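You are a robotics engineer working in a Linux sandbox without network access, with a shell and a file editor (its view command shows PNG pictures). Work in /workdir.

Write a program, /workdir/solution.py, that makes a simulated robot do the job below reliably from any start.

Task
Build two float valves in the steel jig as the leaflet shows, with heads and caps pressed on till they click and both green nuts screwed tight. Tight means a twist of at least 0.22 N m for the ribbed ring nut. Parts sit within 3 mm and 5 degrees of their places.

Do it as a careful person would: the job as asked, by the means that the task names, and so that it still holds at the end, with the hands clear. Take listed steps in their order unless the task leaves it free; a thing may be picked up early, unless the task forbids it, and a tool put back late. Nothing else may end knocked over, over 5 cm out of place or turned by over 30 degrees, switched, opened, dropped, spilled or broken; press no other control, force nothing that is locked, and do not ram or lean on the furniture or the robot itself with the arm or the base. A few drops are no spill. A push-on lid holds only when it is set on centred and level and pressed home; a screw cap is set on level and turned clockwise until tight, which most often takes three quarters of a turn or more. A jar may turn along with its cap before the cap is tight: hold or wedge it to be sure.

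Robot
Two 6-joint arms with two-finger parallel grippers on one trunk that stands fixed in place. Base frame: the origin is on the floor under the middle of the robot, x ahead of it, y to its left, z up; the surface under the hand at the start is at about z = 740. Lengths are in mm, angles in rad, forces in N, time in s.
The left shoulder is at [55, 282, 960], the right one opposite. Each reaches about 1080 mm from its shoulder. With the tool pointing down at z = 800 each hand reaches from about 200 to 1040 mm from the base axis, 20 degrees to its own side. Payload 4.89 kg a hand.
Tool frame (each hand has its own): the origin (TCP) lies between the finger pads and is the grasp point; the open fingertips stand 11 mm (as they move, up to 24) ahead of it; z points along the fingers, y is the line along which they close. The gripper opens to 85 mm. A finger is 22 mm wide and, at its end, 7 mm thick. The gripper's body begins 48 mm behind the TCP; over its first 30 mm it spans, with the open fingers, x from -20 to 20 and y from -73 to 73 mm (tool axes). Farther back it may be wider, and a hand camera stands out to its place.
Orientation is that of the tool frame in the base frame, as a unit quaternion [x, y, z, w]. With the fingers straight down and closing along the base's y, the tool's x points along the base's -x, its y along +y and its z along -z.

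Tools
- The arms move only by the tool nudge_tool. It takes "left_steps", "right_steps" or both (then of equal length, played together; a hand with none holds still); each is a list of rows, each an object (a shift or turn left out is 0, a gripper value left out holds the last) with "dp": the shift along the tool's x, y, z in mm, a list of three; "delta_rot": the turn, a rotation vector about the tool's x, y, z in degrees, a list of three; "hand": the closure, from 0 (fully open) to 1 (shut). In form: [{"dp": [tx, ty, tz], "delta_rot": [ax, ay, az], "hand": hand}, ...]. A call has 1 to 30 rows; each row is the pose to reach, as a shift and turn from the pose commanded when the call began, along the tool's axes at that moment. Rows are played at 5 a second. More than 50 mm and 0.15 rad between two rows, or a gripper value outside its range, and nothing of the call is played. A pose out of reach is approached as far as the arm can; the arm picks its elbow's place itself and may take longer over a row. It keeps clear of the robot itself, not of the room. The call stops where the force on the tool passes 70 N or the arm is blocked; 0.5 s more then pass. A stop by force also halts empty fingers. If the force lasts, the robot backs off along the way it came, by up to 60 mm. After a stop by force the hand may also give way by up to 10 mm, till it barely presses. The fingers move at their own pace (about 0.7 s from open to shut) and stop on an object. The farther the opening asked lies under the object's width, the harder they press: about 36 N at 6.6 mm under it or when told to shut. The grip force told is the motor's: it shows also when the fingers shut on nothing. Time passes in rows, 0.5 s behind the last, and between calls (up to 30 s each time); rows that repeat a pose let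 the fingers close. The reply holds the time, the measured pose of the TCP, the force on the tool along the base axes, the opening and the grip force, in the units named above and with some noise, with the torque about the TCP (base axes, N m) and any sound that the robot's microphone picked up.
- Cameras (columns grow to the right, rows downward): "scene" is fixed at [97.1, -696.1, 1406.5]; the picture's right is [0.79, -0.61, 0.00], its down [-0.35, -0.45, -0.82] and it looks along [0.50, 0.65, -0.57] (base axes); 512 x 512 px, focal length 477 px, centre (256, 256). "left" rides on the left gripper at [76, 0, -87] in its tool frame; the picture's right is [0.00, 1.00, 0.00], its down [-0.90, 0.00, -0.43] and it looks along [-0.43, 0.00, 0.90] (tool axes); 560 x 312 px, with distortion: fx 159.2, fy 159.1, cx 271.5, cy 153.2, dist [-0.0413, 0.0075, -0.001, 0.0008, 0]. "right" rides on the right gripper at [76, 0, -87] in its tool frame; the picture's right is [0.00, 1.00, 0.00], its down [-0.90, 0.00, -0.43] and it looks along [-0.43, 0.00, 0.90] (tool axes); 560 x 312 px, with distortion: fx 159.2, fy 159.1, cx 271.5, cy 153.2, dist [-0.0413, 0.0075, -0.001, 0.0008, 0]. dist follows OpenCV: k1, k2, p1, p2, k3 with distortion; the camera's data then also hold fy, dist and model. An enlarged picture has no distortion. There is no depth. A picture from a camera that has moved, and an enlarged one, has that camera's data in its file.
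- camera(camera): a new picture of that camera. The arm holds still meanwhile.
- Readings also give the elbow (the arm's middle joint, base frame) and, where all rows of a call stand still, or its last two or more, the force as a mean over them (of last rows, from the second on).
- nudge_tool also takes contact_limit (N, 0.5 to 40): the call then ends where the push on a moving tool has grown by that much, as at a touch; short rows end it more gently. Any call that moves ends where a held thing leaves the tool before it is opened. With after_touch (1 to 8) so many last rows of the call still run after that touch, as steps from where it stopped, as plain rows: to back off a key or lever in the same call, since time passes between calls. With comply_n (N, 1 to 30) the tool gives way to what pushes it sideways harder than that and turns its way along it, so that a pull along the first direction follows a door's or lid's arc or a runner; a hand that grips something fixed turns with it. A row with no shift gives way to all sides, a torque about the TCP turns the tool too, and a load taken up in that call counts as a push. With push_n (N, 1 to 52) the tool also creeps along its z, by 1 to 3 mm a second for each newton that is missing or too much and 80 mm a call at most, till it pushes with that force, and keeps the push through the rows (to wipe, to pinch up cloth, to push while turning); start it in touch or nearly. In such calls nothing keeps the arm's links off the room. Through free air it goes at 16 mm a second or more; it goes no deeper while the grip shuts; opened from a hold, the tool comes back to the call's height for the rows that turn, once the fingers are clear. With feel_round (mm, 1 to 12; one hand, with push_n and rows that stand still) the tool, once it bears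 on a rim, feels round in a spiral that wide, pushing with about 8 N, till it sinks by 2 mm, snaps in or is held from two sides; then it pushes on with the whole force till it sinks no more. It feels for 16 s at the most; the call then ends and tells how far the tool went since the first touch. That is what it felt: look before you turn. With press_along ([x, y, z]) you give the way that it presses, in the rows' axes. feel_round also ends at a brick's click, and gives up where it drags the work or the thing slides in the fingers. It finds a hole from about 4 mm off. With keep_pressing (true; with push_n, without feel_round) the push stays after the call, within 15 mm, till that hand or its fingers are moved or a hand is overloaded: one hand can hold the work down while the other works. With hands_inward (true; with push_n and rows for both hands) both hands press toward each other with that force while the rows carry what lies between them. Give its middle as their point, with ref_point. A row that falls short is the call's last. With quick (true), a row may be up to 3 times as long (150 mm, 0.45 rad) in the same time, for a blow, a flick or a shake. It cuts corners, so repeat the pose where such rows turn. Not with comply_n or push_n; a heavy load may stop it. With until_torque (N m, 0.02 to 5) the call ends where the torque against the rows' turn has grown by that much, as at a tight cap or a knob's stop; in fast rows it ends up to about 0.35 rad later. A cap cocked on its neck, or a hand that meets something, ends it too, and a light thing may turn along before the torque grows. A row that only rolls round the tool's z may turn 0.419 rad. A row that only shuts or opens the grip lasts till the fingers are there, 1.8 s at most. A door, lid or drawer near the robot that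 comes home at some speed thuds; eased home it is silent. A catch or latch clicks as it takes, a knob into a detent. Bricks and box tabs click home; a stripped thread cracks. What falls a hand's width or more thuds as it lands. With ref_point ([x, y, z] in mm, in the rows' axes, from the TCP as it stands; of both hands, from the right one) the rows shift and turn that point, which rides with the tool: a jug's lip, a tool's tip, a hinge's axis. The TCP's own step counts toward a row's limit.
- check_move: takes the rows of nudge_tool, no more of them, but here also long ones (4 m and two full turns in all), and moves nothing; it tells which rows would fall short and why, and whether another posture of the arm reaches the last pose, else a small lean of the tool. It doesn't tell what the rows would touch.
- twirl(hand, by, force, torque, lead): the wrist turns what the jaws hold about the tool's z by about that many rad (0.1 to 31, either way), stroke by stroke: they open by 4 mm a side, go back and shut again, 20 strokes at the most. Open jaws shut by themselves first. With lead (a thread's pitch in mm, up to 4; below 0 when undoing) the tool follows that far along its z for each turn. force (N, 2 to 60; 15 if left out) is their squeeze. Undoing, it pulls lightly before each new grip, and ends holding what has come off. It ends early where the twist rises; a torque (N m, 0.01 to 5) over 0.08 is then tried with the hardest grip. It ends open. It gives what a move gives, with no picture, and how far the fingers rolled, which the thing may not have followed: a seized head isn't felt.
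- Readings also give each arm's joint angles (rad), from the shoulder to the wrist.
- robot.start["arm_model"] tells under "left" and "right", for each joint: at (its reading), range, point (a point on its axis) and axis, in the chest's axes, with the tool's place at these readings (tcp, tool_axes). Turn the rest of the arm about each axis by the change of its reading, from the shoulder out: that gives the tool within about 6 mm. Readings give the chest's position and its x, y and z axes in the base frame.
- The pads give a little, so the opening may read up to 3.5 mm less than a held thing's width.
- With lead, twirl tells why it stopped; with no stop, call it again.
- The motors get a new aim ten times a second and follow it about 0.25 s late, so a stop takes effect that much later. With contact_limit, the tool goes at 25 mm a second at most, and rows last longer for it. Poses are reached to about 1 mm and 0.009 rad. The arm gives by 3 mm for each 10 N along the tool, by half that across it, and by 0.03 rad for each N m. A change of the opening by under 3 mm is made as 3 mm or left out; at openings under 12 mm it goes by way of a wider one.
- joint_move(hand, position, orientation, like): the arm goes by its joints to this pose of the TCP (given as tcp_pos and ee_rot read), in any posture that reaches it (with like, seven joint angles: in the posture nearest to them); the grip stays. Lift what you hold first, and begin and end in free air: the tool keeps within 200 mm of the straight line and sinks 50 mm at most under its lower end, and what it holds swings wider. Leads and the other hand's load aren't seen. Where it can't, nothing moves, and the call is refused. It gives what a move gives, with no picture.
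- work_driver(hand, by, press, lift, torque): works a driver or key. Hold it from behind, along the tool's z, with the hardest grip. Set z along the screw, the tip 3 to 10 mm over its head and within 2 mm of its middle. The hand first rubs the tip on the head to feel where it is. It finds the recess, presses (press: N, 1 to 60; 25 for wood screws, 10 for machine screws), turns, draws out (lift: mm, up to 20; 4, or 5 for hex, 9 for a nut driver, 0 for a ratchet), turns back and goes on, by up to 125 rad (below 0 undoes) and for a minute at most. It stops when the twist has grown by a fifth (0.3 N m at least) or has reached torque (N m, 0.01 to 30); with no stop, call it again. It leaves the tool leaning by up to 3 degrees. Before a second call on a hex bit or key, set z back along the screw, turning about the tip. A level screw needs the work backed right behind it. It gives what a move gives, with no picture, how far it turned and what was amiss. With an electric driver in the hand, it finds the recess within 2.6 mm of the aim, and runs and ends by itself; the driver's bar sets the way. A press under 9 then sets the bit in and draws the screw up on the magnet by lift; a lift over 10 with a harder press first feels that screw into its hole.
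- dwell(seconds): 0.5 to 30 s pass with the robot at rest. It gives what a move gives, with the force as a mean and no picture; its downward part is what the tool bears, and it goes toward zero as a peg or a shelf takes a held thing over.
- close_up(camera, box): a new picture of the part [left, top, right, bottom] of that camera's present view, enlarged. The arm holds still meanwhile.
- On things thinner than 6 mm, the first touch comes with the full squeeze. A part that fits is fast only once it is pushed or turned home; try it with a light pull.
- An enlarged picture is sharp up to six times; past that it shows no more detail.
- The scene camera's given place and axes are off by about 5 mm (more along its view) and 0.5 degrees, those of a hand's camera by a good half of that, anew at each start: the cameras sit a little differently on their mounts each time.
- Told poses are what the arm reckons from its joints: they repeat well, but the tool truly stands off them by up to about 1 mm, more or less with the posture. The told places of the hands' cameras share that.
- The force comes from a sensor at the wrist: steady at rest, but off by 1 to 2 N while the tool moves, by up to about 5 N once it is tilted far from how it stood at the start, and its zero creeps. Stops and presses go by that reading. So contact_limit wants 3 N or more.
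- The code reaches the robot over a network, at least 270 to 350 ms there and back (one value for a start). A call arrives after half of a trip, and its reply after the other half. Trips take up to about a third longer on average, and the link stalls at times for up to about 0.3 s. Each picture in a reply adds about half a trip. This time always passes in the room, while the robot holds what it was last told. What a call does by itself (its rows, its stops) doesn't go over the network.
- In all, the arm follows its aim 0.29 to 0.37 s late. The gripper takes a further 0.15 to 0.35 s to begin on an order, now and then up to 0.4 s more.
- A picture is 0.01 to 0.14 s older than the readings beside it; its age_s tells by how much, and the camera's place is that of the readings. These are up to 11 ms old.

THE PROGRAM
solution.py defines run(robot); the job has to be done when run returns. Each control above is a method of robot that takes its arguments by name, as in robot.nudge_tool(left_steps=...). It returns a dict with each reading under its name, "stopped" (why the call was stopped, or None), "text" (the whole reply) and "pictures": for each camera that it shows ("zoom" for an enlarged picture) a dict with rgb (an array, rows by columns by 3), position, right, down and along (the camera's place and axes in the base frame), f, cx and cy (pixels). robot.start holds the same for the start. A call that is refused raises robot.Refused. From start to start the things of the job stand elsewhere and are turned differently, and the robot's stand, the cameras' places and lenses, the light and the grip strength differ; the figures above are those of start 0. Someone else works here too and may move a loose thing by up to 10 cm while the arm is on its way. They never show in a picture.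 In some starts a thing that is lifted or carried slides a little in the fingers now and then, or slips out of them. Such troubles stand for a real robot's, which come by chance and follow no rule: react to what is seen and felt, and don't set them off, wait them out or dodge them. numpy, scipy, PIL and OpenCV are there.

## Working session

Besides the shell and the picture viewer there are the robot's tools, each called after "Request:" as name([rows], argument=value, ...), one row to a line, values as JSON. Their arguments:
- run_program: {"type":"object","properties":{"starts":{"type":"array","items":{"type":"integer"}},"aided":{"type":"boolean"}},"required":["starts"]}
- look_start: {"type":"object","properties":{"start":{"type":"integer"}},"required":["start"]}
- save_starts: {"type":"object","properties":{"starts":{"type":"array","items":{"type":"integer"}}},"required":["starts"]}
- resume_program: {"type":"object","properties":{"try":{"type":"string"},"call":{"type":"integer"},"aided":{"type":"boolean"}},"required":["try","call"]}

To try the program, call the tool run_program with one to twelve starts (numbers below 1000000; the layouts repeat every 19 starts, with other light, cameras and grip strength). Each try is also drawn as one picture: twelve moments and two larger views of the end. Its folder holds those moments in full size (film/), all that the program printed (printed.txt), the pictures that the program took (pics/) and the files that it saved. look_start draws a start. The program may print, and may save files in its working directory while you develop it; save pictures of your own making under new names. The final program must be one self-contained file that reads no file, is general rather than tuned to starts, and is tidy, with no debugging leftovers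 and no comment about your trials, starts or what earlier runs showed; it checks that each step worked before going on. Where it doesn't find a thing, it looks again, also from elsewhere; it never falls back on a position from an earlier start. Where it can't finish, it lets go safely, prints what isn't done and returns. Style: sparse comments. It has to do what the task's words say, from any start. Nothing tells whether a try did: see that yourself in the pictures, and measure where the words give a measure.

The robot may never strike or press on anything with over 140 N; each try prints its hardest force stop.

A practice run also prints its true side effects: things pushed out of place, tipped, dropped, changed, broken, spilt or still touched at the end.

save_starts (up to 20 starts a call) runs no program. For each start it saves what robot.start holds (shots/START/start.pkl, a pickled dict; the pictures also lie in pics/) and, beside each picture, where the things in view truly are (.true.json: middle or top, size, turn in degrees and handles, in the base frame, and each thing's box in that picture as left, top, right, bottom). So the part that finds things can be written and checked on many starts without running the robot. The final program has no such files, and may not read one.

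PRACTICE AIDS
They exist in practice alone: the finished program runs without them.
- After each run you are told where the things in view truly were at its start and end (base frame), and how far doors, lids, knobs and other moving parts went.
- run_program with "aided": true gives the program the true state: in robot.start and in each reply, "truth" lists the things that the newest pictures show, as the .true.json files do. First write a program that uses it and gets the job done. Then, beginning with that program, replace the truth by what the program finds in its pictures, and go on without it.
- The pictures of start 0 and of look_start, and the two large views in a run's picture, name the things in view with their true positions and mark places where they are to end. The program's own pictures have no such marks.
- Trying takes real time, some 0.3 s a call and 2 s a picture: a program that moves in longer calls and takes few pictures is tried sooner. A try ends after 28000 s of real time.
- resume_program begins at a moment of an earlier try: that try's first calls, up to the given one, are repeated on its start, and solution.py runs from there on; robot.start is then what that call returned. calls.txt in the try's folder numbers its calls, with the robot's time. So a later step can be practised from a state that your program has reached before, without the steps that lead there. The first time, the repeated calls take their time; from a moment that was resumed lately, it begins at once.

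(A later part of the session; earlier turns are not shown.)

Request:
run_program(starts=[12,13,14,15,16,17,18], aided=true)

```text
start 12: the program ran to its end; ended at 46 s after 32 calls; force stops 0; side effects: none; picture: runs/013_start12/film.png
truly, at the start (base frame, mm): riser tube middle [681.0, 321.0, 831.0], turned 127.0 degrees; height collar middle [630.0, 240.0, 758.0], turned -90.0 degrees; float guard middle [718.0, 238.0, 764.0], turned -90.0 degrees; ring float middle [755.0, 106.0, 769.0], turned 157.0 degrees; inlet filter middle [570.0, 150.0, 768.0], turned 129.0 degrees; rubber diaphragm middle [495.0, 337.0, 752.0], turned -120.0 degrees; pilot insert middle [545.0, 266.0, 759.0], turned -90.0 degrees; riser tube middle [747.0, -173.0, 825.0], turned -148.0 degrees; height collar middle [630.0, -310.0, 758.0], turned -90.0 degrees; float guard middle [736.0, -301.0, 764.0], turned -176.0 degrees; ring float middle [738.0, -422.0, 771.0], turned 38.0 degrees; inlet filter middle [575.0, -479.0, 748.0], turned 17.0 degrees; rubber diaphragm middle [543.0, -186.0, 752.0], turned -176.0 degrees; pilot insert middle [545.0, -284.0, 759.0], turned -90.0 degrees; spout head middle [630.0, 156.0, 772.0], turned -90.0 degrees; ribbed ring nut middle [497.0, 165.0, 754.0], turned -66.0 degrees
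truly, at the end (base frame, mm): riser tube middle [681.0, 321.0, 831.0], turned 127.0 degrees; height collar middle [630.0, 240.0, 758.0], turned -90.0 degrees; float guard middle [718.0, 238.0, 764.0], turned -90.0 degrees; ring float middle [755.0, 106.0, 769.0], turned 157.0 degrees; inlet filter middle [570.0, 150.0, 768.0], turned 129.0 degrees; rubber diaphragm middle [495.0, 337.0, 752.0], turned -120.0 degrees; pilot insert middle [545.0, 266.0, 759.0], turned -90.0 degrees; riser tube middle [747.0, -173.0, 825.0], turned -148.0 degrees; height collar middle [630.0, -310.0, 758.0], turned -90.0 degrees; float guard middle [736.0, -301.0, 764.0], turned -176.0 degrees; ring float middle [738.0, -422.0, 771.0], turned 38.0 degrees; inlet filter middle [575.0, -479.0, 748.0], turned 17.0 degrees; rubber diaphragm middle [543.0, -186.0, 752.0], turned -176.0 degrees; pilot insert middle [545.0, -284.0, 759.0], turned -90.0 degrees; spout head middle [630.0, 156.0, 772.0], turned -90.0 degrees; ribbed ring nut middle [497.0, 165.0, 754.0], turned -66.0 degrees

start 13: the program ran to its end; ended at 45 s after 32 calls; force stops 0; side effects: none; picture: runs/013_start13/film.png
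truly, at the start (base frame, mm): riser tube middle [806.0, 358.0, 831.0], turned -142.0 degrees; height collar middle [696.0, 260.0, 758.0], turned 84.0 degrees; float guard middle [864.0, 235.0, 764.0], turned 162.0 degrees; ring float middle [821.0, 96.0, 769.0], turned 72.0 degrees; inlet filter middle [791.0, 224.0, 768.0], turned -6.0 degrees; rubber diaphragm middle [583.0, 292.0, 747.0], turned 111.0 degrees; pilot insert middle [645.0, 266.0, 759.0], turned -90.0 degrees; riser tube middle [824.0, -192.0, 831.0], turned 48.0 degrees; height collar middle [740.0, -292.0, 758.0], turned -175.0 degrees; float guard middle [842.0, -304.0, 764.0], turned -122.0 degrees; ring float middle [806.0, -407.0, 771.0], turned 10.0 degrees; inlet filter middle [602.0, -274.0, 768.0], turned -5.0 degrees; rubber diaphragm middle [627.0, -213.0, 759.0], turned -89.0 degrees; pilot insert middle [653.0, -274.0, 759.0], turned -25.0 degrees; spout head middle [730.0, 156.0, 772.0], turned -90.0 degrees; ribbed ring nut middle [705.0, 335.0, 754.0], turned 131.0 degrees
truly, at the end (base frame, mm): riser tube middle [806.0, 358.0, 831.0], turned -142.0 degrees; height collar middle [696.0, 260.0, 758.0], turned 84.0 degrees; float guard middle [864.0, 235.0, 764.0], turned 162.0 degrees; ring float middle [821.0, 96.0, 769.0], turned 72.0 degrees; inlet filter middle [791.0, 224.0, 768.0], turned -6.0 degrees; rubber diaphragm middle [583.0, 292.0, 747.0], turned 111.0 degrees; pilot insert middle [645.0, 266.0, 759.0], turned -90.0 degrees; riser tube middle [824.0, -192.0, 831.0], turned 48.0 degrees; height collar middle [740.0, -292.0, 758.0], turned -175.0 degrees; float guard middle [842.0, -304.0, 764.0], turned -122.0 degrees; ring float middle [806.0, -407.0, 771.0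], turned 10.0 degrees; inlet filter middle [602.0, -274.0, 768.0], turned -5.0 degrees; rubber diaphragm middle [627.0, -213.0, 759.0], turned -89.0 degrees; pilot insert middle [653.0, -274.0, 759.0], turned -25.0 degrees; spout head middle [730.0, 156.0, 772.0], turned -90.0 degrees; ribbed ring nut middle [705.0, 335.0, 754.0], turned 131.0 degrees

start 14: the program ran to its end; ended at 46 s after 32 calls; force stops 0; side effects: none; picture: runs/013_start14/film.png
truly, at the start (base frame, mm): riser tube middle [747.0, 357.0, 831.0], turned -88.0 degrees; height collar middle [659.0, 193.0, 758.0], turned -99.0 degrees; float guard middle [744.0, 267.0, 764.0], turned 95.0 degrees; ring float middle [742.0, 173.0, 771.0], turned 54.0 degrees; inlet filter middle [524.0, 115.0, 768.0], turned -97.0 degrees; rubber diaphragm middle [569.0, 363.0, 753.0], turned -114.0 degrees; pilot insert middle [553.0, 269.0, 759.0], turned -87.0 degrees; riser tube middle [718.0, -227.0, 833.0], turned -90.0 degrees; height collar middle [630.0, -310.0, 758.0], turned -90.0 degrees; float guard middle [718.0, -312.0, 764.0], turned -90.0 degrees; ring float middle [711.0, -384.0, 771.0], turned -2.0 degrees; inlet filter middle [740.0, -183.0, 762.0], turned -179.0 degrees; rubber diaphragm middle [545.0, -222.0, 759.0], turned -90.0 degrees; pilot insert middle [572.0, -306.0, 759.0], turned 34.0 degrees; spout head middle [646.0, 133.0, 763.0], turned 179.0 degrees; ribbed ring nut middle [630.0, 346.0, 754.0], turned 97.0 degrees
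truly, at the end (base frame, mm): riser tube middle [747.0, 357.0, 831.0], turned -88.0 degrees; height collar middle [659.0, 193.0, 758.0], turned -99.0 degrees; float guard middle [744.0, 267.0, 764.0], turned 95.0 degrees; ring float middle [742.0, 173.0, 771.0], turned 54.0 degrees; inlet filter middle [524.0, 115.0, 768.0], turned -97.0 degrees; rubber diaphragm middle [569.0, 363.0, 753.0], turned -114.0 degrees; pilot insert middle [553.0, 269.0, 759.0], turned -87.0 degrees; riser tube middle [718.0, -227.0, 833.0], turned -90.0 degrees; height collar middle [630.0, -310.0, 758.0], turned -90.0 degrees; float guard middle [718.0, -312.0, 764.0], turned -90.0 degrees; ring float middle [711.0, -384.0, 771.0], turned -2.0 degrees; inlet filter middle [740.0, -183.0, 762.0], turned -179.0 degrees; rubber diaphragm middle [545.0, -222.0, 759.0], turned -90.0 degrees; pilot insert middle [572.0, -306.0, 759.0], turned 34.0 degrees; spout head middle [646.0, 133.0, 763.0], turned 179.0 degrees; ribbed ring nut middle [630.0, 346.0, 754.0], turned 97.0 degrees

start 15: the program ran to its end; ended at 48 s after 32 calls; force stops 0; side effects: none; picture: runs/013_start15/film.png
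truly, at the start (base frame, mm): riser tube middle [718.0, 273.0, 833.0], turned -90.0 degrees; height collar middle [628.0, 211.0, 758.0], turned 166.0 degrees; float guard middle [754.0, 191.0, 764.0], turned 126.0 degrees; ring float middle [718.0, 100.0, 771.0], turned -90.0 degrees; inlet filter middle [586.0, 86.0, 768.0], turned 36.0 degrees; rubber diaphragm middle [564.0, 313.0, 753.0], turned -118.0 degrees; pilot insert middle [571.0, 239.0, 759.0], turned 178.0 degrees; riser tube middle [719.0, -269.0, 833.0], turned -88.0 degrees; height collar middle [634.0, -355.0, 758.0], turned -88.0 degrees; float guard middle [523.0, -487.0, 764.0], turned 27.0 degrees; ring float middle [777.0, -438.0, 769.0], turned 59.0 degrees; inlet filter middle [492.0, -295.0, 762.0], turned 52.0 degrees; rubber diaphragm middle [546.0, -269.0, 759.0], turned -88.0 degrees; pilot insert middle [548.0, -331.0, 759.0], turned -88.0 degrees; spout head middle [647.0, 85.0, 765.0], turned 174.0 degrees; ribbed ring nut middle [630.0, 270.0, 754.0], turned -90.0 degrees
truly, at the end (base frame, mm): riser tube middle [718.0, 273.0, 833.0], turned -90.0 degrees; height collar middle [628.0, 211.0, 758.0], turned 166.0 degrees; float guard middle [754.0, 191.0, 764.0], turned 126.0 degrees; ring float middle [718.0, 100.0, 771.0], turned -90.0 degrees; inlet filter middle [586.0, 86.0, 768.0], turned 36.0 degrees; rubber diaphragm middle [564.0, 313.0, 753.0], turned -118.0 degrees; pilot insert middle [571.0, 239.0, 759.0], turned 178.0 degrees; riser tube middle [719.0, -269.0, 833.0], turned -88.0 degrees; height collar middle [634.0, -355.0, 758.0], turned -88.0 degrees; float guard middle [523.0, -487.0, 764.0], turned 27.0 degrees; ring float middle [777.0, -438.0, 769.0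], turned 59.0 degrees; inlet filter middle [492.0, -295.0, 762.0], turned 52.0 degrees; rubber diaphragm middle [546.0, -269.0, 759.0], turned -88.0 degrees; pilot insert middle [548.0, -331.0, 759.0], turned -88.0 degrees; spout head middle [647.0, 85.0, 765.0], turned 174.0 degrees; ribbed ring nut middle [630.0, 270.0, 754.0], turned -90.0 degrees

start 16: the program ran to its end; ended at 47 s after 32 calls; force stops 0; side effects: none; picture: runs/013_start16/film.png
truly, at the start (base frame, mm): riser tube middle [803.0, 290.0, 831.0], turned 53.0 degrees; height collar middle [696.0, 160.0, 758.0], turned 90.0 degrees; float guard middle [723.0, 223.0, 764.0], turned 83.0 degrees; ring float middle [803.0, 88.0, 771.0], turned 2.0 degrees; inlet filter middle [594.0, 70.0, 768.0], turned 120.0 degrees; rubber diaphragm middle [509.0, 148.0, 747.0], turned 63.0 degrees; pilot insert middle [644.0, 213.0, 759.0], turned -102.0 degrees; riser tube middle [611.0, -476.0, 831.0], turned 131.0 degrees; height collar middle [680.0, -360.0, 758.0], turned -90.0 degrees; float guard middle [782.0, -350.0, 764.0], turned 32.0 degrees; ring float middle [796.0, -455.0, 771.0], turned 137.0 degrees; inlet filter middle [518.0, -308.0, 748.0], turned -112.0 degrees; rubber diaphragm middle [544.0, -462.0, 751.0], turned -104.0 degrees; pilot insert middle [595.0, -334.0, 759.0], turned -90.0 degrees; spout head middle [665.0, 78.0, 763.0], turned 140.0 degrees; ribbed ring nut middle [685.0, 312.0, 754.0], turned 40.0 degrees
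truly, at the end (base frame, mm): riser tube middle [803.0, 290.0, 831.0], turned 53.0 degrees; height collar middle [696.0, 160.0, 758.0], turned 90.0 degrees; float guard middle [723.0, 223.0, 764.0], turned 83.0 degrees; ring float middle [803.0, 88.0, 771.0], turned 2.0 degrees; inlet filter middle [594.0, 70.0, 768.0], turned 120.0 degrees; rubber diaphragm middle [509.0, 148.0, 747.0], turned 63.0 degrees; pilot insert middle [644.0, 213.0, 759.0], turned -102.0 degrees; riser tube middle [611.0, -476.0, 831.0], turned 131.0 degrees; height collar middle [680.0, -360.0, 758.0], turned -90.0 degrees; float guard middle [782.0, -350.0, 764.0], turned 32.0 degrees; ring float middle [796.0, -455.0, 771.0], turned 137.0 degrees; inlet filter middle [518.0, -308.0, 748.0], turned -112.0 degrees; rubber diaphragm middle [544.0, -462.0, 751.0], turned -104.0 degrees; pilot insert middle [595.0, -334.0, 759.0], turned -90.0 degrees; spout head middle [665.0, 78.0, 763.0], turned 140.0 degrees; ribbed ring nut middle [685.0, 312.0, 754.0], turned 40.0 degrees

start 17: the program ran to its end; ended at 46 s after 32 calls; force stops 0; side effects: none; picture: runs/013_start17/film.png
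truly, at the start (base frame, mm): riser tube middle [798.0, 543.0, 757.0], turned -178.0 degrees; height collar middle [691.0, 263.0, 758.0], turned -100.0 degrees; float guard middle [800.0, 310.0, 764.0], turned -53.0 degrees; ring float middle [778.0, 168.0, 771.0], turned -142.0 degrees; inlet filter middle [618.0, 175.0, 768.0], turned -101.0 degrees; rubber diaphragm middle [577.0, 412.0, 753.0], turned 59.0 degrees; pilot insert middle [668.0, 319.0, 759.0], turned 80.0 degrees; riser tube middle [813.0, -91.0, 757.0], turned -173.0 degrees; height collar middle [680.0, -260.0, 758.0], turned -90.0 degrees; float guard middle [797.0, -253.0, 764.0], turned -86.0 degrees; ring float middle [822.0, -372.0, 769.0], turned -42.0 degrees; inlet filter middle [615.0, -133.0, 762.0], turned -73.0 degrees; rubber diaphragm middle [618.0, -388.0, 753.0], turned 167.0 degrees; pilot insert middle [595.0, -234.0, 759.0], turned -90.0 degrees; spout head middle [692.0, 190.0, 765.0], turned 51.0 degrees; ribbed ring nut middle [670.0, 408.0, 754.0], turned 71.0 degrees
truly, at the end (base frame, mm): riser tube middle [798.0, 543.0, 757.0], turned -178.0 degrees; height collar middle [691.0, 263.0, 758.0], turned -100.0 degrees; float guard middle [800.0, 310.0, 764.0], turned -53.0 degrees; ring float middle [778.0, 168.0, 771.0], turned -142.0 degrees; inlet filter middle [618.0, 175.0, 768.0], turned -101.0 degrees; rubber diaphragm middle [577.0, 412.0, 753.0], turned 59.0 degrees; pilot insert middle [668.0, 319.0, 759.0], turned 80.0 degrees; riser tube middle [813.0, -91.0, 757.0], turned -173.0 degrees; height collar middle [680.0, -260.0, 758.0], turned -90.0 degrees; float guard middle [797.0, -253.0, 764.0], turned -86.0 degrees; ring float middle [822.0, -372.0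, 769.0], turned -42.0 degrees; inlet filter middle [615.0, -133.0, 762.0], turned -73.0 degrees; rubber diaphragm middle [618.0, -388.0, 753.0], turned 167.0 degrees; pilot insert middle [595.0, -234.0, 759.0], turned -90.0 degrees; spout head middle [692.0, 190.0, 765.0], turned 51.0 degrees; ribbed ring nut middle [670.0, 408.0, 754.0], turned 71.0 degrees

start 18: the program ran to its end; ended at 47 s after 32 calls; force stops 0; side effects: none; picture: runs/013_start18/film.png
truly, at the start (base frame, mm): riser tube middle [787.0, 449.0, 757.0], turned 8.0 degrees; height collar middle [680.0, 190.0, 758.0], turned -90.0 degrees; float guard middle [816.0, 201.0, 763.0], turned -68.0 degrees; ring float middle [761.0, 113.0, 771.0], turned -162.0 degrees; inlet filter middle [729.0, 244.0, 768.0], turned 174.0 degrees; rubber diaphragm middle [512.0, 254.0, 747.0], turned -6.0 degrees; pilot insert middle [595.0, 216.0, 759.0], turned -90.0 degrees; riser tube middle [778.0, -276.0, 833.0], turned -89.0 degrees; height collar middle [691.0, -360.0, 758.0], turned -89.0 degrees; float guard middle [779.0, -361.0, 764.0], turned -89.0 degrees; ring float middle [800.0, -503.0, 769.0], turned 31.0 degrees; inlet filter middle [803.0, -425.0, 768.0], turned -153.0 degrees; rubber diaphragm middle [605.0, -273.0, 759.0], turned -89.0 degrees; pilot insert middle [606.0, -335.0, 759.0], turned -89.0 degrees; spout head middle [680.0, 106.0, 772.0], turned -90.0 degrees; ribbed ring nut middle [648.0, 284.0, 754.0], turned 135.0 degrees
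truly, at the end (base frame, mm): riser tube middle [787.0, 449.0, 757.0], turned 8.0 degrees; height collar middle [680.0, 190.0, 758.0], turned -90.0 degrees; float guard middle [816.0, 201.0, 763.0], turned -68.0 degrees; ring float middle [761.0, 113.0, 771.0], turned -162.0 degrees; inlet filter middle [729.0, 244.0, 768.0], turned 174.0 degrees; rubber diaphragm middle [512.0, 254.0, 747.0], turned -6.0 degrees; pilot insert middle [595.0, 216.0, 759.0], turned -90.0 degrees; riser tube middle [778.0, -276.0, 833.0], turned -89.0 degrees; height collar middle [691.0, -360.0, 758.0], turned -89.0 degrees; float guard middle [779.0, -361.0, 764.0], turned -89.0 degrees; ring float middle [800.0, -503.0, 769.0], turned 31.0 degrees; inlet filter middle [803.0, -425.0, 768.0], turned -153.0 degrees; rubber diaphragm middle [605.0, -273.0, 759.0], turned -89.0 degrees; pilot insert middle [606.0, -335.0, 759.0], turned -89.0 degrees; spout head middle [680.0, 106.0, 772.0], turned -90.0 degrees; ribbed ring nut middle [648.0, 284.0, 754.0], turned 135.0 degrees
```

```bash
cd /workdir
ls runs | tail -15 | tr '\n' ' '
```

```text
012_start10 012_start11 012_start4 012_start5 012_start6 012_start7 012_start8 012_start9 013_start12 013_start13 013_start14 013_start15 013_start16 013_start17 013_start18 
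```

```bash
cd /workdir; ls; ls src dev runs; cat src/*.py
```

```text
dev
pics
runs
shots
solution.py
src
start0
tr.py
dev:
base0.py
devlog.py
kin.py
mlog.py
mont.py
p_geo.py
p_survey.py

runs:
002_start7
004_start14
005_start14
006_start14
007_start14
008_start14
009_start14
010_start14
011_start0
011_start1
011_start2
011_start3
012_start10
012_start11
012_start4
012_start5
012_start6
012_start7
012_start8
012_start9
013_start12
013_start13
013_start14
013_start15
013_start16
013_start17
013_start18

src:
10_base.py
20_view.py
40_hand.py
"""Builds two float valves in the steel jig, as the leaflet shows."""
import itertools

import cv2
import numpy as np
from scipy.spatial.transform import Rotation

X, Y, Z = np.eye(3)
DOWN = np.diag([-1.0, 1.0, -1.0])
CAM_POS = np.array([76.0, 0.0, -87.0])
CAM_AXES = np.array([[0, 1, 0], [-0.9026, 0, -0.4305], [-0.4305, 0, 0.9026]]).T
norm = np.linalg.norm


class Trouble(Exception):
    """A step went wrong and may be tried again."""


class Slipped(Trouble):
    """The part left the fingers."""


def note(*words):
    pass


def unit(v):
    v = np.asarray(v, float)
    return v / np.maximum(norm(v, axis=-1, keepdims=True), 1e-9)


def dot(a, b):
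    return np.einsum("...i,...i", a, b)


def turn(axis, degrees):
    return cv2.Rodrigues(unit(axis) * np.radians(degrees))[0]


def spin(vector):
    return cv2.Rodrigues(np.asarray(vector, float))[0]


def rotvec(R):
    return Rotation.from_matrix(R).as_rotvec()


def angle(a, b):
    return np.degrees(np.arctan2(norm(np.cross(a, b)), np.dot(a, b)))


def swing(a, b):
    """The smallest rotation that takes direction a to b."""
    axis = np.cross(a, b)
    if norm(axis) < 1e-6:
        axis = np.cross(a, X if abs(a[0]) < 0.9 else Y)
    return turn(axis, angle(a, b))


def heading(v):
    return np.degrees(np.arctan2(v[1], v[0]))


def wrap(degrees, period=360):
    return (degrees + period / 2) % period - period / 2


def ramp(x, low, high):
    return np.clip((x - low) / (high - low), 0, 1)


class Pose:
    def __init__(self, p, R=np.eye(3)):
        self.p, self.R = np.array(p, float), np.array(R, float)

    def __matmul__(self, other):
        if isinstance(other, Pose):
            return Pose(self.p + self.R @ other.p, self.R @ other.R)
        return np.asarray(other, float) @ self.R.T + self.p

    def inv(self):
        return Pose(-self.R.T @ self.p, self.R.T)

    def shifted(self, by):
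        return Pose(self.p + by, self.R)

    def turned(self, R, about):
        return Pose(about + R @ (self.p - about), R @ self.R)

    @property
    def axis(self):
        return self.R[:, 2]


def tip_ahead(opening):
    """How far the fingertips stand ahead of the TCP."""
    return 11 + 0.93 * (np.sqrt(57.1 ** 2 - (opening / 2 - 5) ** 2) - 43)


class View:
    def __init__(self, picture, hand):
        self.hand, self.tool, self.opening = hand, hand.pose, hand.opening
        self.rgb = np.asarray(picture["rgb"])
        self.f, self.centre = picture["f"], np.array([picture["cx"], picture["cy"]]) - 0.5
        axes = np.array([picture["right"], picture["down"], picture["along"]]).T
        self.told = Pose(picture["position"], Rotation.from_matrix(axes).as_matrix())
        self.picture = picture


class Chain:
    """The arm's kinematics, from the model that the robot tells."""
    JOINTS = [0, 1, 3, 4, 5, 6]

    def __init__(self, start, side):
        model = start["arm_model"][side]
        chest = Pose(start["chest position"], np.array(start["chest axes"]).T)
        self.at = np.array(model["at"])[self.JOINTS]
        self.range = np.array(model["range"])[self.JOINTS]
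        self.points = chest @ np.array(model["point"])[self.JOINTS]
        self.axes = unit(np.array(model["axis"])[self.JOINTS] @ chest.R.T)
        self.tool = chest @ Pose(model["tcp"], np.array(model["tool_axes"]).T)

    def forward(self, q):
        link, points, axes = Pose([0, 0, 0]), [], []
        for point, axis, change in zip(self.points, self.axes, q - self.at):
            points.append(link @ point)
            axes.append(link.R @ axis)
            R = spin(axis * change)
            link = link @ Pose(point - R @ point, R)
        return link @ self.tool, np.array(points), np.array(axes)

    def solve(self, goal, q):
        for _ in range(25):
            tool, points, axes = self.forward(q)
            miss = np.r_[goal.p - tool.p, 200 * cv2.Rodrigues(goal.R @ tool.R.T)[0].ravel()]
            if norm(miss) < 1:
                return q
            J = np.vstack([np.cross(axes, tool.p - points).T, 200 * axes.T])
            step = np.linalg.solve(J.T @ J + 50 * np.eye(6), J.T @ miss)
            q = q + step * min(1, 0.4 / np.abs(step).max())
        return None

    def allows(self, q):
        inside = (q > self.range[:, 0] + 0.06).all() and (q < self.range[:, 1] - 0.06).all()
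        return inside and abs(np.sin(q[4])) > 0.15 and q[2] > 0.25

    def follow(self, start, goal, q):
        """Joint angles at the goal and the roll (degrees) that gets there within the limits."""
        roll = roll_between(start, goal)
        for pose in between(start, goal, roll, 120, 25)[:-1] + [goal]:
            q = self.solve(pose, q)
            if q is None or not self.allows(np.r_[q[:5], 0]):
                return None
        for extra in (0, 2 * np.pi, -2 * np.pi):
            end = q + np.r_[np.zeros(5), extra * np.sign(self.axes[5] @ self.tool.axis)]
            if self.allows(end):
                return end, roll + np.degrees(extra)
        return None


def roll_between(start, goal):
    return heading((swing(start.axis, goal.axis) @ start.R).T @ goal.R[:, 0])


def between(start, goal, roll, step, step_angle):
    lean = rotvec(swing(start.axis, goal.axis))
    total = np.hypot(np.degrees(norm(lean)), roll)
    n = int(np.ceil(max(norm(goal.p - start.p) / step, total / step_angle, 1e-6)))
    return [Pose(start.p + (goal.p - start.p) * t, spin(lean * t) @ start.R @ turn(Z, roll * t))
            for t in np.arange(1, n + 1) / n]


class Hand:
    def __init__(self, robot, side):
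        self.robot, self.side = robot, side
        self.sign = 1 if side == "left" else -1
        self.chain = Chain(robot.start, side)
        self.mount = Pose([0, 0, 0])
        self.balance = np.ones(3)
        self.holding = False
        self.read(robot.start)
        self.aim = self.pose

    def read(self, reply):
        def get(name):
            return np.array(reply[f"{self.side}_{name}"], float)
        self.reply = reply
        self.pose = Pose(get("tcp_pos"), Rotation.from_quat(get("ee_rot")).as_matrix())
        self.q = get("joint angles")[Chain.JOINTS]
        self.opening, self.squeeze = float(get("opening")), float(get("gripper_force"))
        self.force, self.torque = get("wrist_force"), get("wrist_torque")
        return reply

    def play(self, poses, opening=None, **options):
        rows = []
        for pose in poses:
            row = self.aim.inv() @ pose
            rows.append({"dp": row.p.tolist(), "delta_rot": np.degrees(rotvec(row.R)).tolist()})
            if opening is not None:
                rows[-1]["hand"] = float(np.clip(1 - opening / 85, 0, 1))
        reply = self.read(self.robot.nudge_tool(**{self.side + "_steps": rows}, **options))
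        self.aim = poses[-1]
        off = self.aim.inv() @ self.pose
        if reply["stopped"] or "push_n" in options or norm(off.p) > 3 or norm(rotvec(off.R)) > 0.03:
            self.aim = self.pose
        return reply

    def route(self, goals, step=45):
        poses, at, q = [], self.aim, self.q
        for goal in goals:
            way = self.chain.follow(at, goal, q)
            if way is None:
                raise Trouble(f"the {self.side} arm can't reach {goal.p.round()}")
            q, roll = way
            rolls_only = norm(goal.p - at.p) < 1e-6 and angle(at.axis, goal.axis) < 1e-3
            poses += between(at, goal, roll, step, 20 if rolls_only else 8)
            at = goal
        return poses

    def reaches(self, *goals):
        at, q = self.aim, self.q
        for goal in goals:
            way = self.chain.follow(at, goal, q)
            if way is None:
                return None
            at, q = goal, way[0]
        return q

    def move(self, *goals, opening=None, step=45, rest=0):
        poses = self.route(goals, step)
        poses += poses[-1:] * rest
        while poses:
            n = next((i for i, pose in enumerate(poses[:30]) if norm(rotvec(self.aim.R.T @ pose.R)) > 2.7), 30)
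            part, poses = poses[:n], poses[n:]
            stopped = self.play(part, opening)["stopped"]
            self.check_hold()
            if stopped or norm(self.pose.p - part[-1].p) > 10:
                note(self.reply["text"], part[-1].p)
                raise Trouble(f"the {self.side} arm was stopped: {stopped}")

    def settle(self, goal):
        """Goes to a pose in free air, to within the joints' stiction."""
        for _ in range(4):
            self.move(goal, rest=2)
            off = goal.inv() @ self.pose
            if norm(off.p[:2]) < 0.45 and abs(off.p[2]) < 1 and norm(rotvec(off.R)) < 0.005:
                return
            self.aim = self.pose

    def feel(self, goal, limit, step=5, **options):
        """Goes slowly toward a pose; tells whether a touch ended the move."""
        poses = self.route([goal], step)
        for i in range(0, len(poses), 30):
            stopped = self.play(poses[i:i + 30], contact_limit=limit, **options)["stopped"]
            self.check_hold()
            if stopped:
                return True
        return False

    def jaws(self, opening):
        self.holding = self.holding and opening < self.opening
        self.play([self.aim] * 2, opening)

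    def check_hold(self):
        if self.holding and (self.squeeze < 5 or self.opening < self.holding - 4):
            self.holding = False
            raise Slipped(f"a part slipped from the {self.side} hand")

    def snap(self, box):
        picture = self.robot.close_up(camera=self.side, box=[int(v) for v in box])["pictures"]["zoom"]
        return View(picture, self)

    def look(self, point, size):
        """An enlarged picture that shows about `size` mm round a point."""
        lens = self.robot.start["pictures"][self.side]
        x, y, depth = (self.pose @ Pose(CAM_POS, CAM_AXES) @ self.mount).inv() @ point
        depth = max(depth, 30)
        r2 = min((x * x + y * y) / depth ** 2, 3)
        f = lens["f"] * (1 + lens["dist"][0] * r2 + lens["dist"][1] * r2 ** 2) / depth
        half = np.clip(size / 2 * f * np.sqrt(1 + r2), 26, 150)
        u = np.clip(lens["cx"] + f * x, half, 560 - half)
        v = np.clip(lens["cy"] + f * y, half, 312 - half)
        return self.snap([u - half, v - half, u + half, v + half])
```

```bash
cd /workdir; cat dev/devlog.py dev/mlog.py dev/p_survey.py tr.py; cat shots/0/pics/*scene*.true.json | head -80; ls shots/0 shots/0/pics
```

```text
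import sys, pickle, time
np.set_printoptions(precision=2, suppress=True, linewidth=200)
_LOG = open('log.txt', 'w', buffering=1)
PICS = []
def note(*words):
    print(*words, file=_LOG)
def keep(v, tag, **kw):
    PICS.append(dict(pic=v.picture, tag=tag, side=v.hand.side, p=v.tool.p, R=v.tool.R, opening=v.opening, **kw))
    return v
def dump():
    pickle.dump(PICS, open('log.pkl', 'wb'))
import sys,pickle,re
from PIL import Image, ImageDraw
L=pickle.load(open(sys.argv[1],'rb')); pat=sys.argv[2]; cols=int(sys.argv[3]); crop=int(sys.argv[4]) if len(sys.argv)>4 else 560
S=[(i,l) for i,l in enumerate(L) if re.search(pat,l['tag'])]
rows=(len(S)+cols-1)//cols
W=Image.new('RGB',(crop*cols,312*rows))
for j,(i,l) in enumerate(S):
    im=Image.fromarray(l['pic']['rgb']).crop((280-crop//2,0,280+crop//2,312))
    ImageDraw.Draw(im).text((3,2),f"{i} {l['tag']}",fill=(255,255,0))
    W.paste(im,((j%cols)*crop,(j//cols)*312))
W.save('/tmp/a.png'); print(len(S))
def run(robot):
    try: run2(robot)
    finally: dump()
def run2(robot):
    L=Hand(robot,'left'); R=Hand(robot,'right')
    off={(718,323):0}
    for A,B in ((R,L),(L,R)):
        B.move(Pose([560,B.sign*400,1100],DOWN))
        A.move(Pose([660,-35+A.sign*40,1060],DOWN),rest=2); keep(A.snap([130,20,420,180]),'mid')
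        for dx,dy in ((0,110),(0,270),(0,430),(170,430),(170,270),(170,110)):
            A.move(Pose([630+dx,-35+A.sign*dy,1010],DOWN),rest=2); keep(A.snap([135,22,409,175]),'survey')
        A.move(Pose([600,A.sign*300,1050],DOWN))
import json
def truth(i):
    seen={}
    for c in ['scene','left','right']:
        for t in json.load(open(f'/workdir/shots/{i}/pics/000_{c}.true.json'))['things']:
            seen[(t['name'],tuple(t['centre']))]=t
    return [seen[k] for k in sorted(seen)]
{"time_s": 0.0, "things": [{"name": "riser tube", "centre": [718.0, 323.0, 833.0], "size": [40.0, 40.0, 170.0], "yaw": -90.0, "tilt": 0, "foot_top_z": [748.0, 918.0], "box": [207, 153, 222, 202]}, {"name": "height collar", "centre": [610.0, 253.0, 758.0], "size": [34.0, 34.0, 24.0], "yaw": -67.0, "tilt": 0, "foot_top_z": [746.0, 770.0], "box": [188, 223, 202, 237]}, {"name": "float guard", "centre": [718.0, 238.0, 764.0], "size": [57.0, 57.0, 36.0], "yaw": -90.0, "tilt": 0, "foot_top_z": [746.0, 782.0], "box": [222, 207, 243, 229]}, {"name": "ring float", "centre": [718.0, 150.0, 771.0], "size": [49.0, 49.0, 50.0], "yaw": -90.0, "tilt": 0, "foot_top_z": [746.0, 796.0], "box": [242, 216, 262, 242]}, {"name": "inlet filter", "centre": [507.0, 111.0, 768.0], "size": [18.0, 18.0, 44.0], "yaw": 148.0, "tilt": 0, "foot_top_z": [746.0, 790.0], "box": [184, 257, 192, 275]}, {"name": "rubber diaphragm", "centre": [562.0, 351.0, 753.0], "size": [32.0, 32.0, 14.0], "yaw": -36.0, "tilt": 0, "foot_top_z": [746.0, 760.0], "box": [155, 219, 167, 227]}, {"name": "pilot insert", "centre": [545.0, 266.0, 759.0], "size": [37.0, 37.0, 27.0], "yaw": -90.0, "tilt": 0, "foot_top_z": [746.0, 773.0], "box": [164, 229, 178, 243]}, {"name": "riser tube", "centre": [747.0, -244.0, 831.0], "size": [40.0, 40.0, 170.0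], "yaw": -41.0, "tilt": 0, "foot_top_z": [746.0, 916.0], "box": [370, 241, 396, 315]}, {"name": "height collar", "centre": [648.0, -301.0, 758.0], "size": [34.0, 34.0, 24.0], "yaw": -90.0, "tilt": 0, "foot_top_z": [746.0, 770.0], "box": [357, 334, 377, 356]}, {"name": "float guard", "centre": [718.0, -312.0, 764.0], "size": [57.0, 57.0, 36.0], "yaw": -90.0, "tilt": 0, "foot_top_z": [746.0, 782.0], "box": [380, 313, 413, 347]}, {"name": "ring float", "centre": [750.0, -385.0, 771.0], "size": [49.0, 49.0, 50.0], "yaw": 115.0, "tilt": 0, "foot_top_z": [746.0, 796.0], "box": [423, 323, 456, 360]}, {"name": "inlet filter", "centre": [503.0, -280.0, 768.0], "size": [18.0, 18.0, 44.0], "yaw": 92.0, "tilt": 0, "foot_top_z": [746.0, 790.0], "box": [296, 359, 307, 381]}, {"name": "rubber diaphragm", "centre": [497.0, -219.0, 753.0], "size": [32.0, 32.0, 14.0], "yaw": -171.0, "tilt": 24, "foot_top_z": [739.0, 766.0], "box": [269, 350, 286, 367]}, {"name": "pilot insert", "centre": [545.0, -284.0, 759.0], "size": [37.0, 37.0, 27.0], "yaw": -90.0, "tilt": 0, "foot_top_z": [746.0, 773.0], "box": [310, 354, 330, 375]}, {"name": "spout head", "centre": [630.0, 156.0, 772.0], "size": [56.0, 42.0, 52.0], "yaw": -90.0, "tilt": 0, "foot_top_z": [746.0, 798.0], "box": [212, 225, 230, 251]}, {"name": "ribbed ring nut", "centre": [630.0, 320.0, 754.0], "size": [50.0, 50.0, 16.0], "yaw": -90.0, "tilt": 0, "foot_top_z": [746.0, 762.0], "box": [179, 212, 198, 226]}]}shots/0:
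pics
start.pkl

shots/0/pics:
000_left.json
000_left.png
000_left.true.json
000_right.json
000_right.png
000_right.true.json
000_scene.json
000_scene.png
000_scene.true.json
```

```bash
cd /workdir; python dev/mlog.py runs/011_start0/log.pkl 'mid|survey' 3; cp /tmp/a.png /tmp/s0.png; ls start0/pics runs/011_start0
```

```text
14
runs/011_start0:
calls.txt
film
film.png
log.pkl
log.txt
pics
printed.txt
solution.py

start0/pics:
000_left.json
000_left.png
000_right.json
000_right.png
000_scene.json
000_scene.png
```

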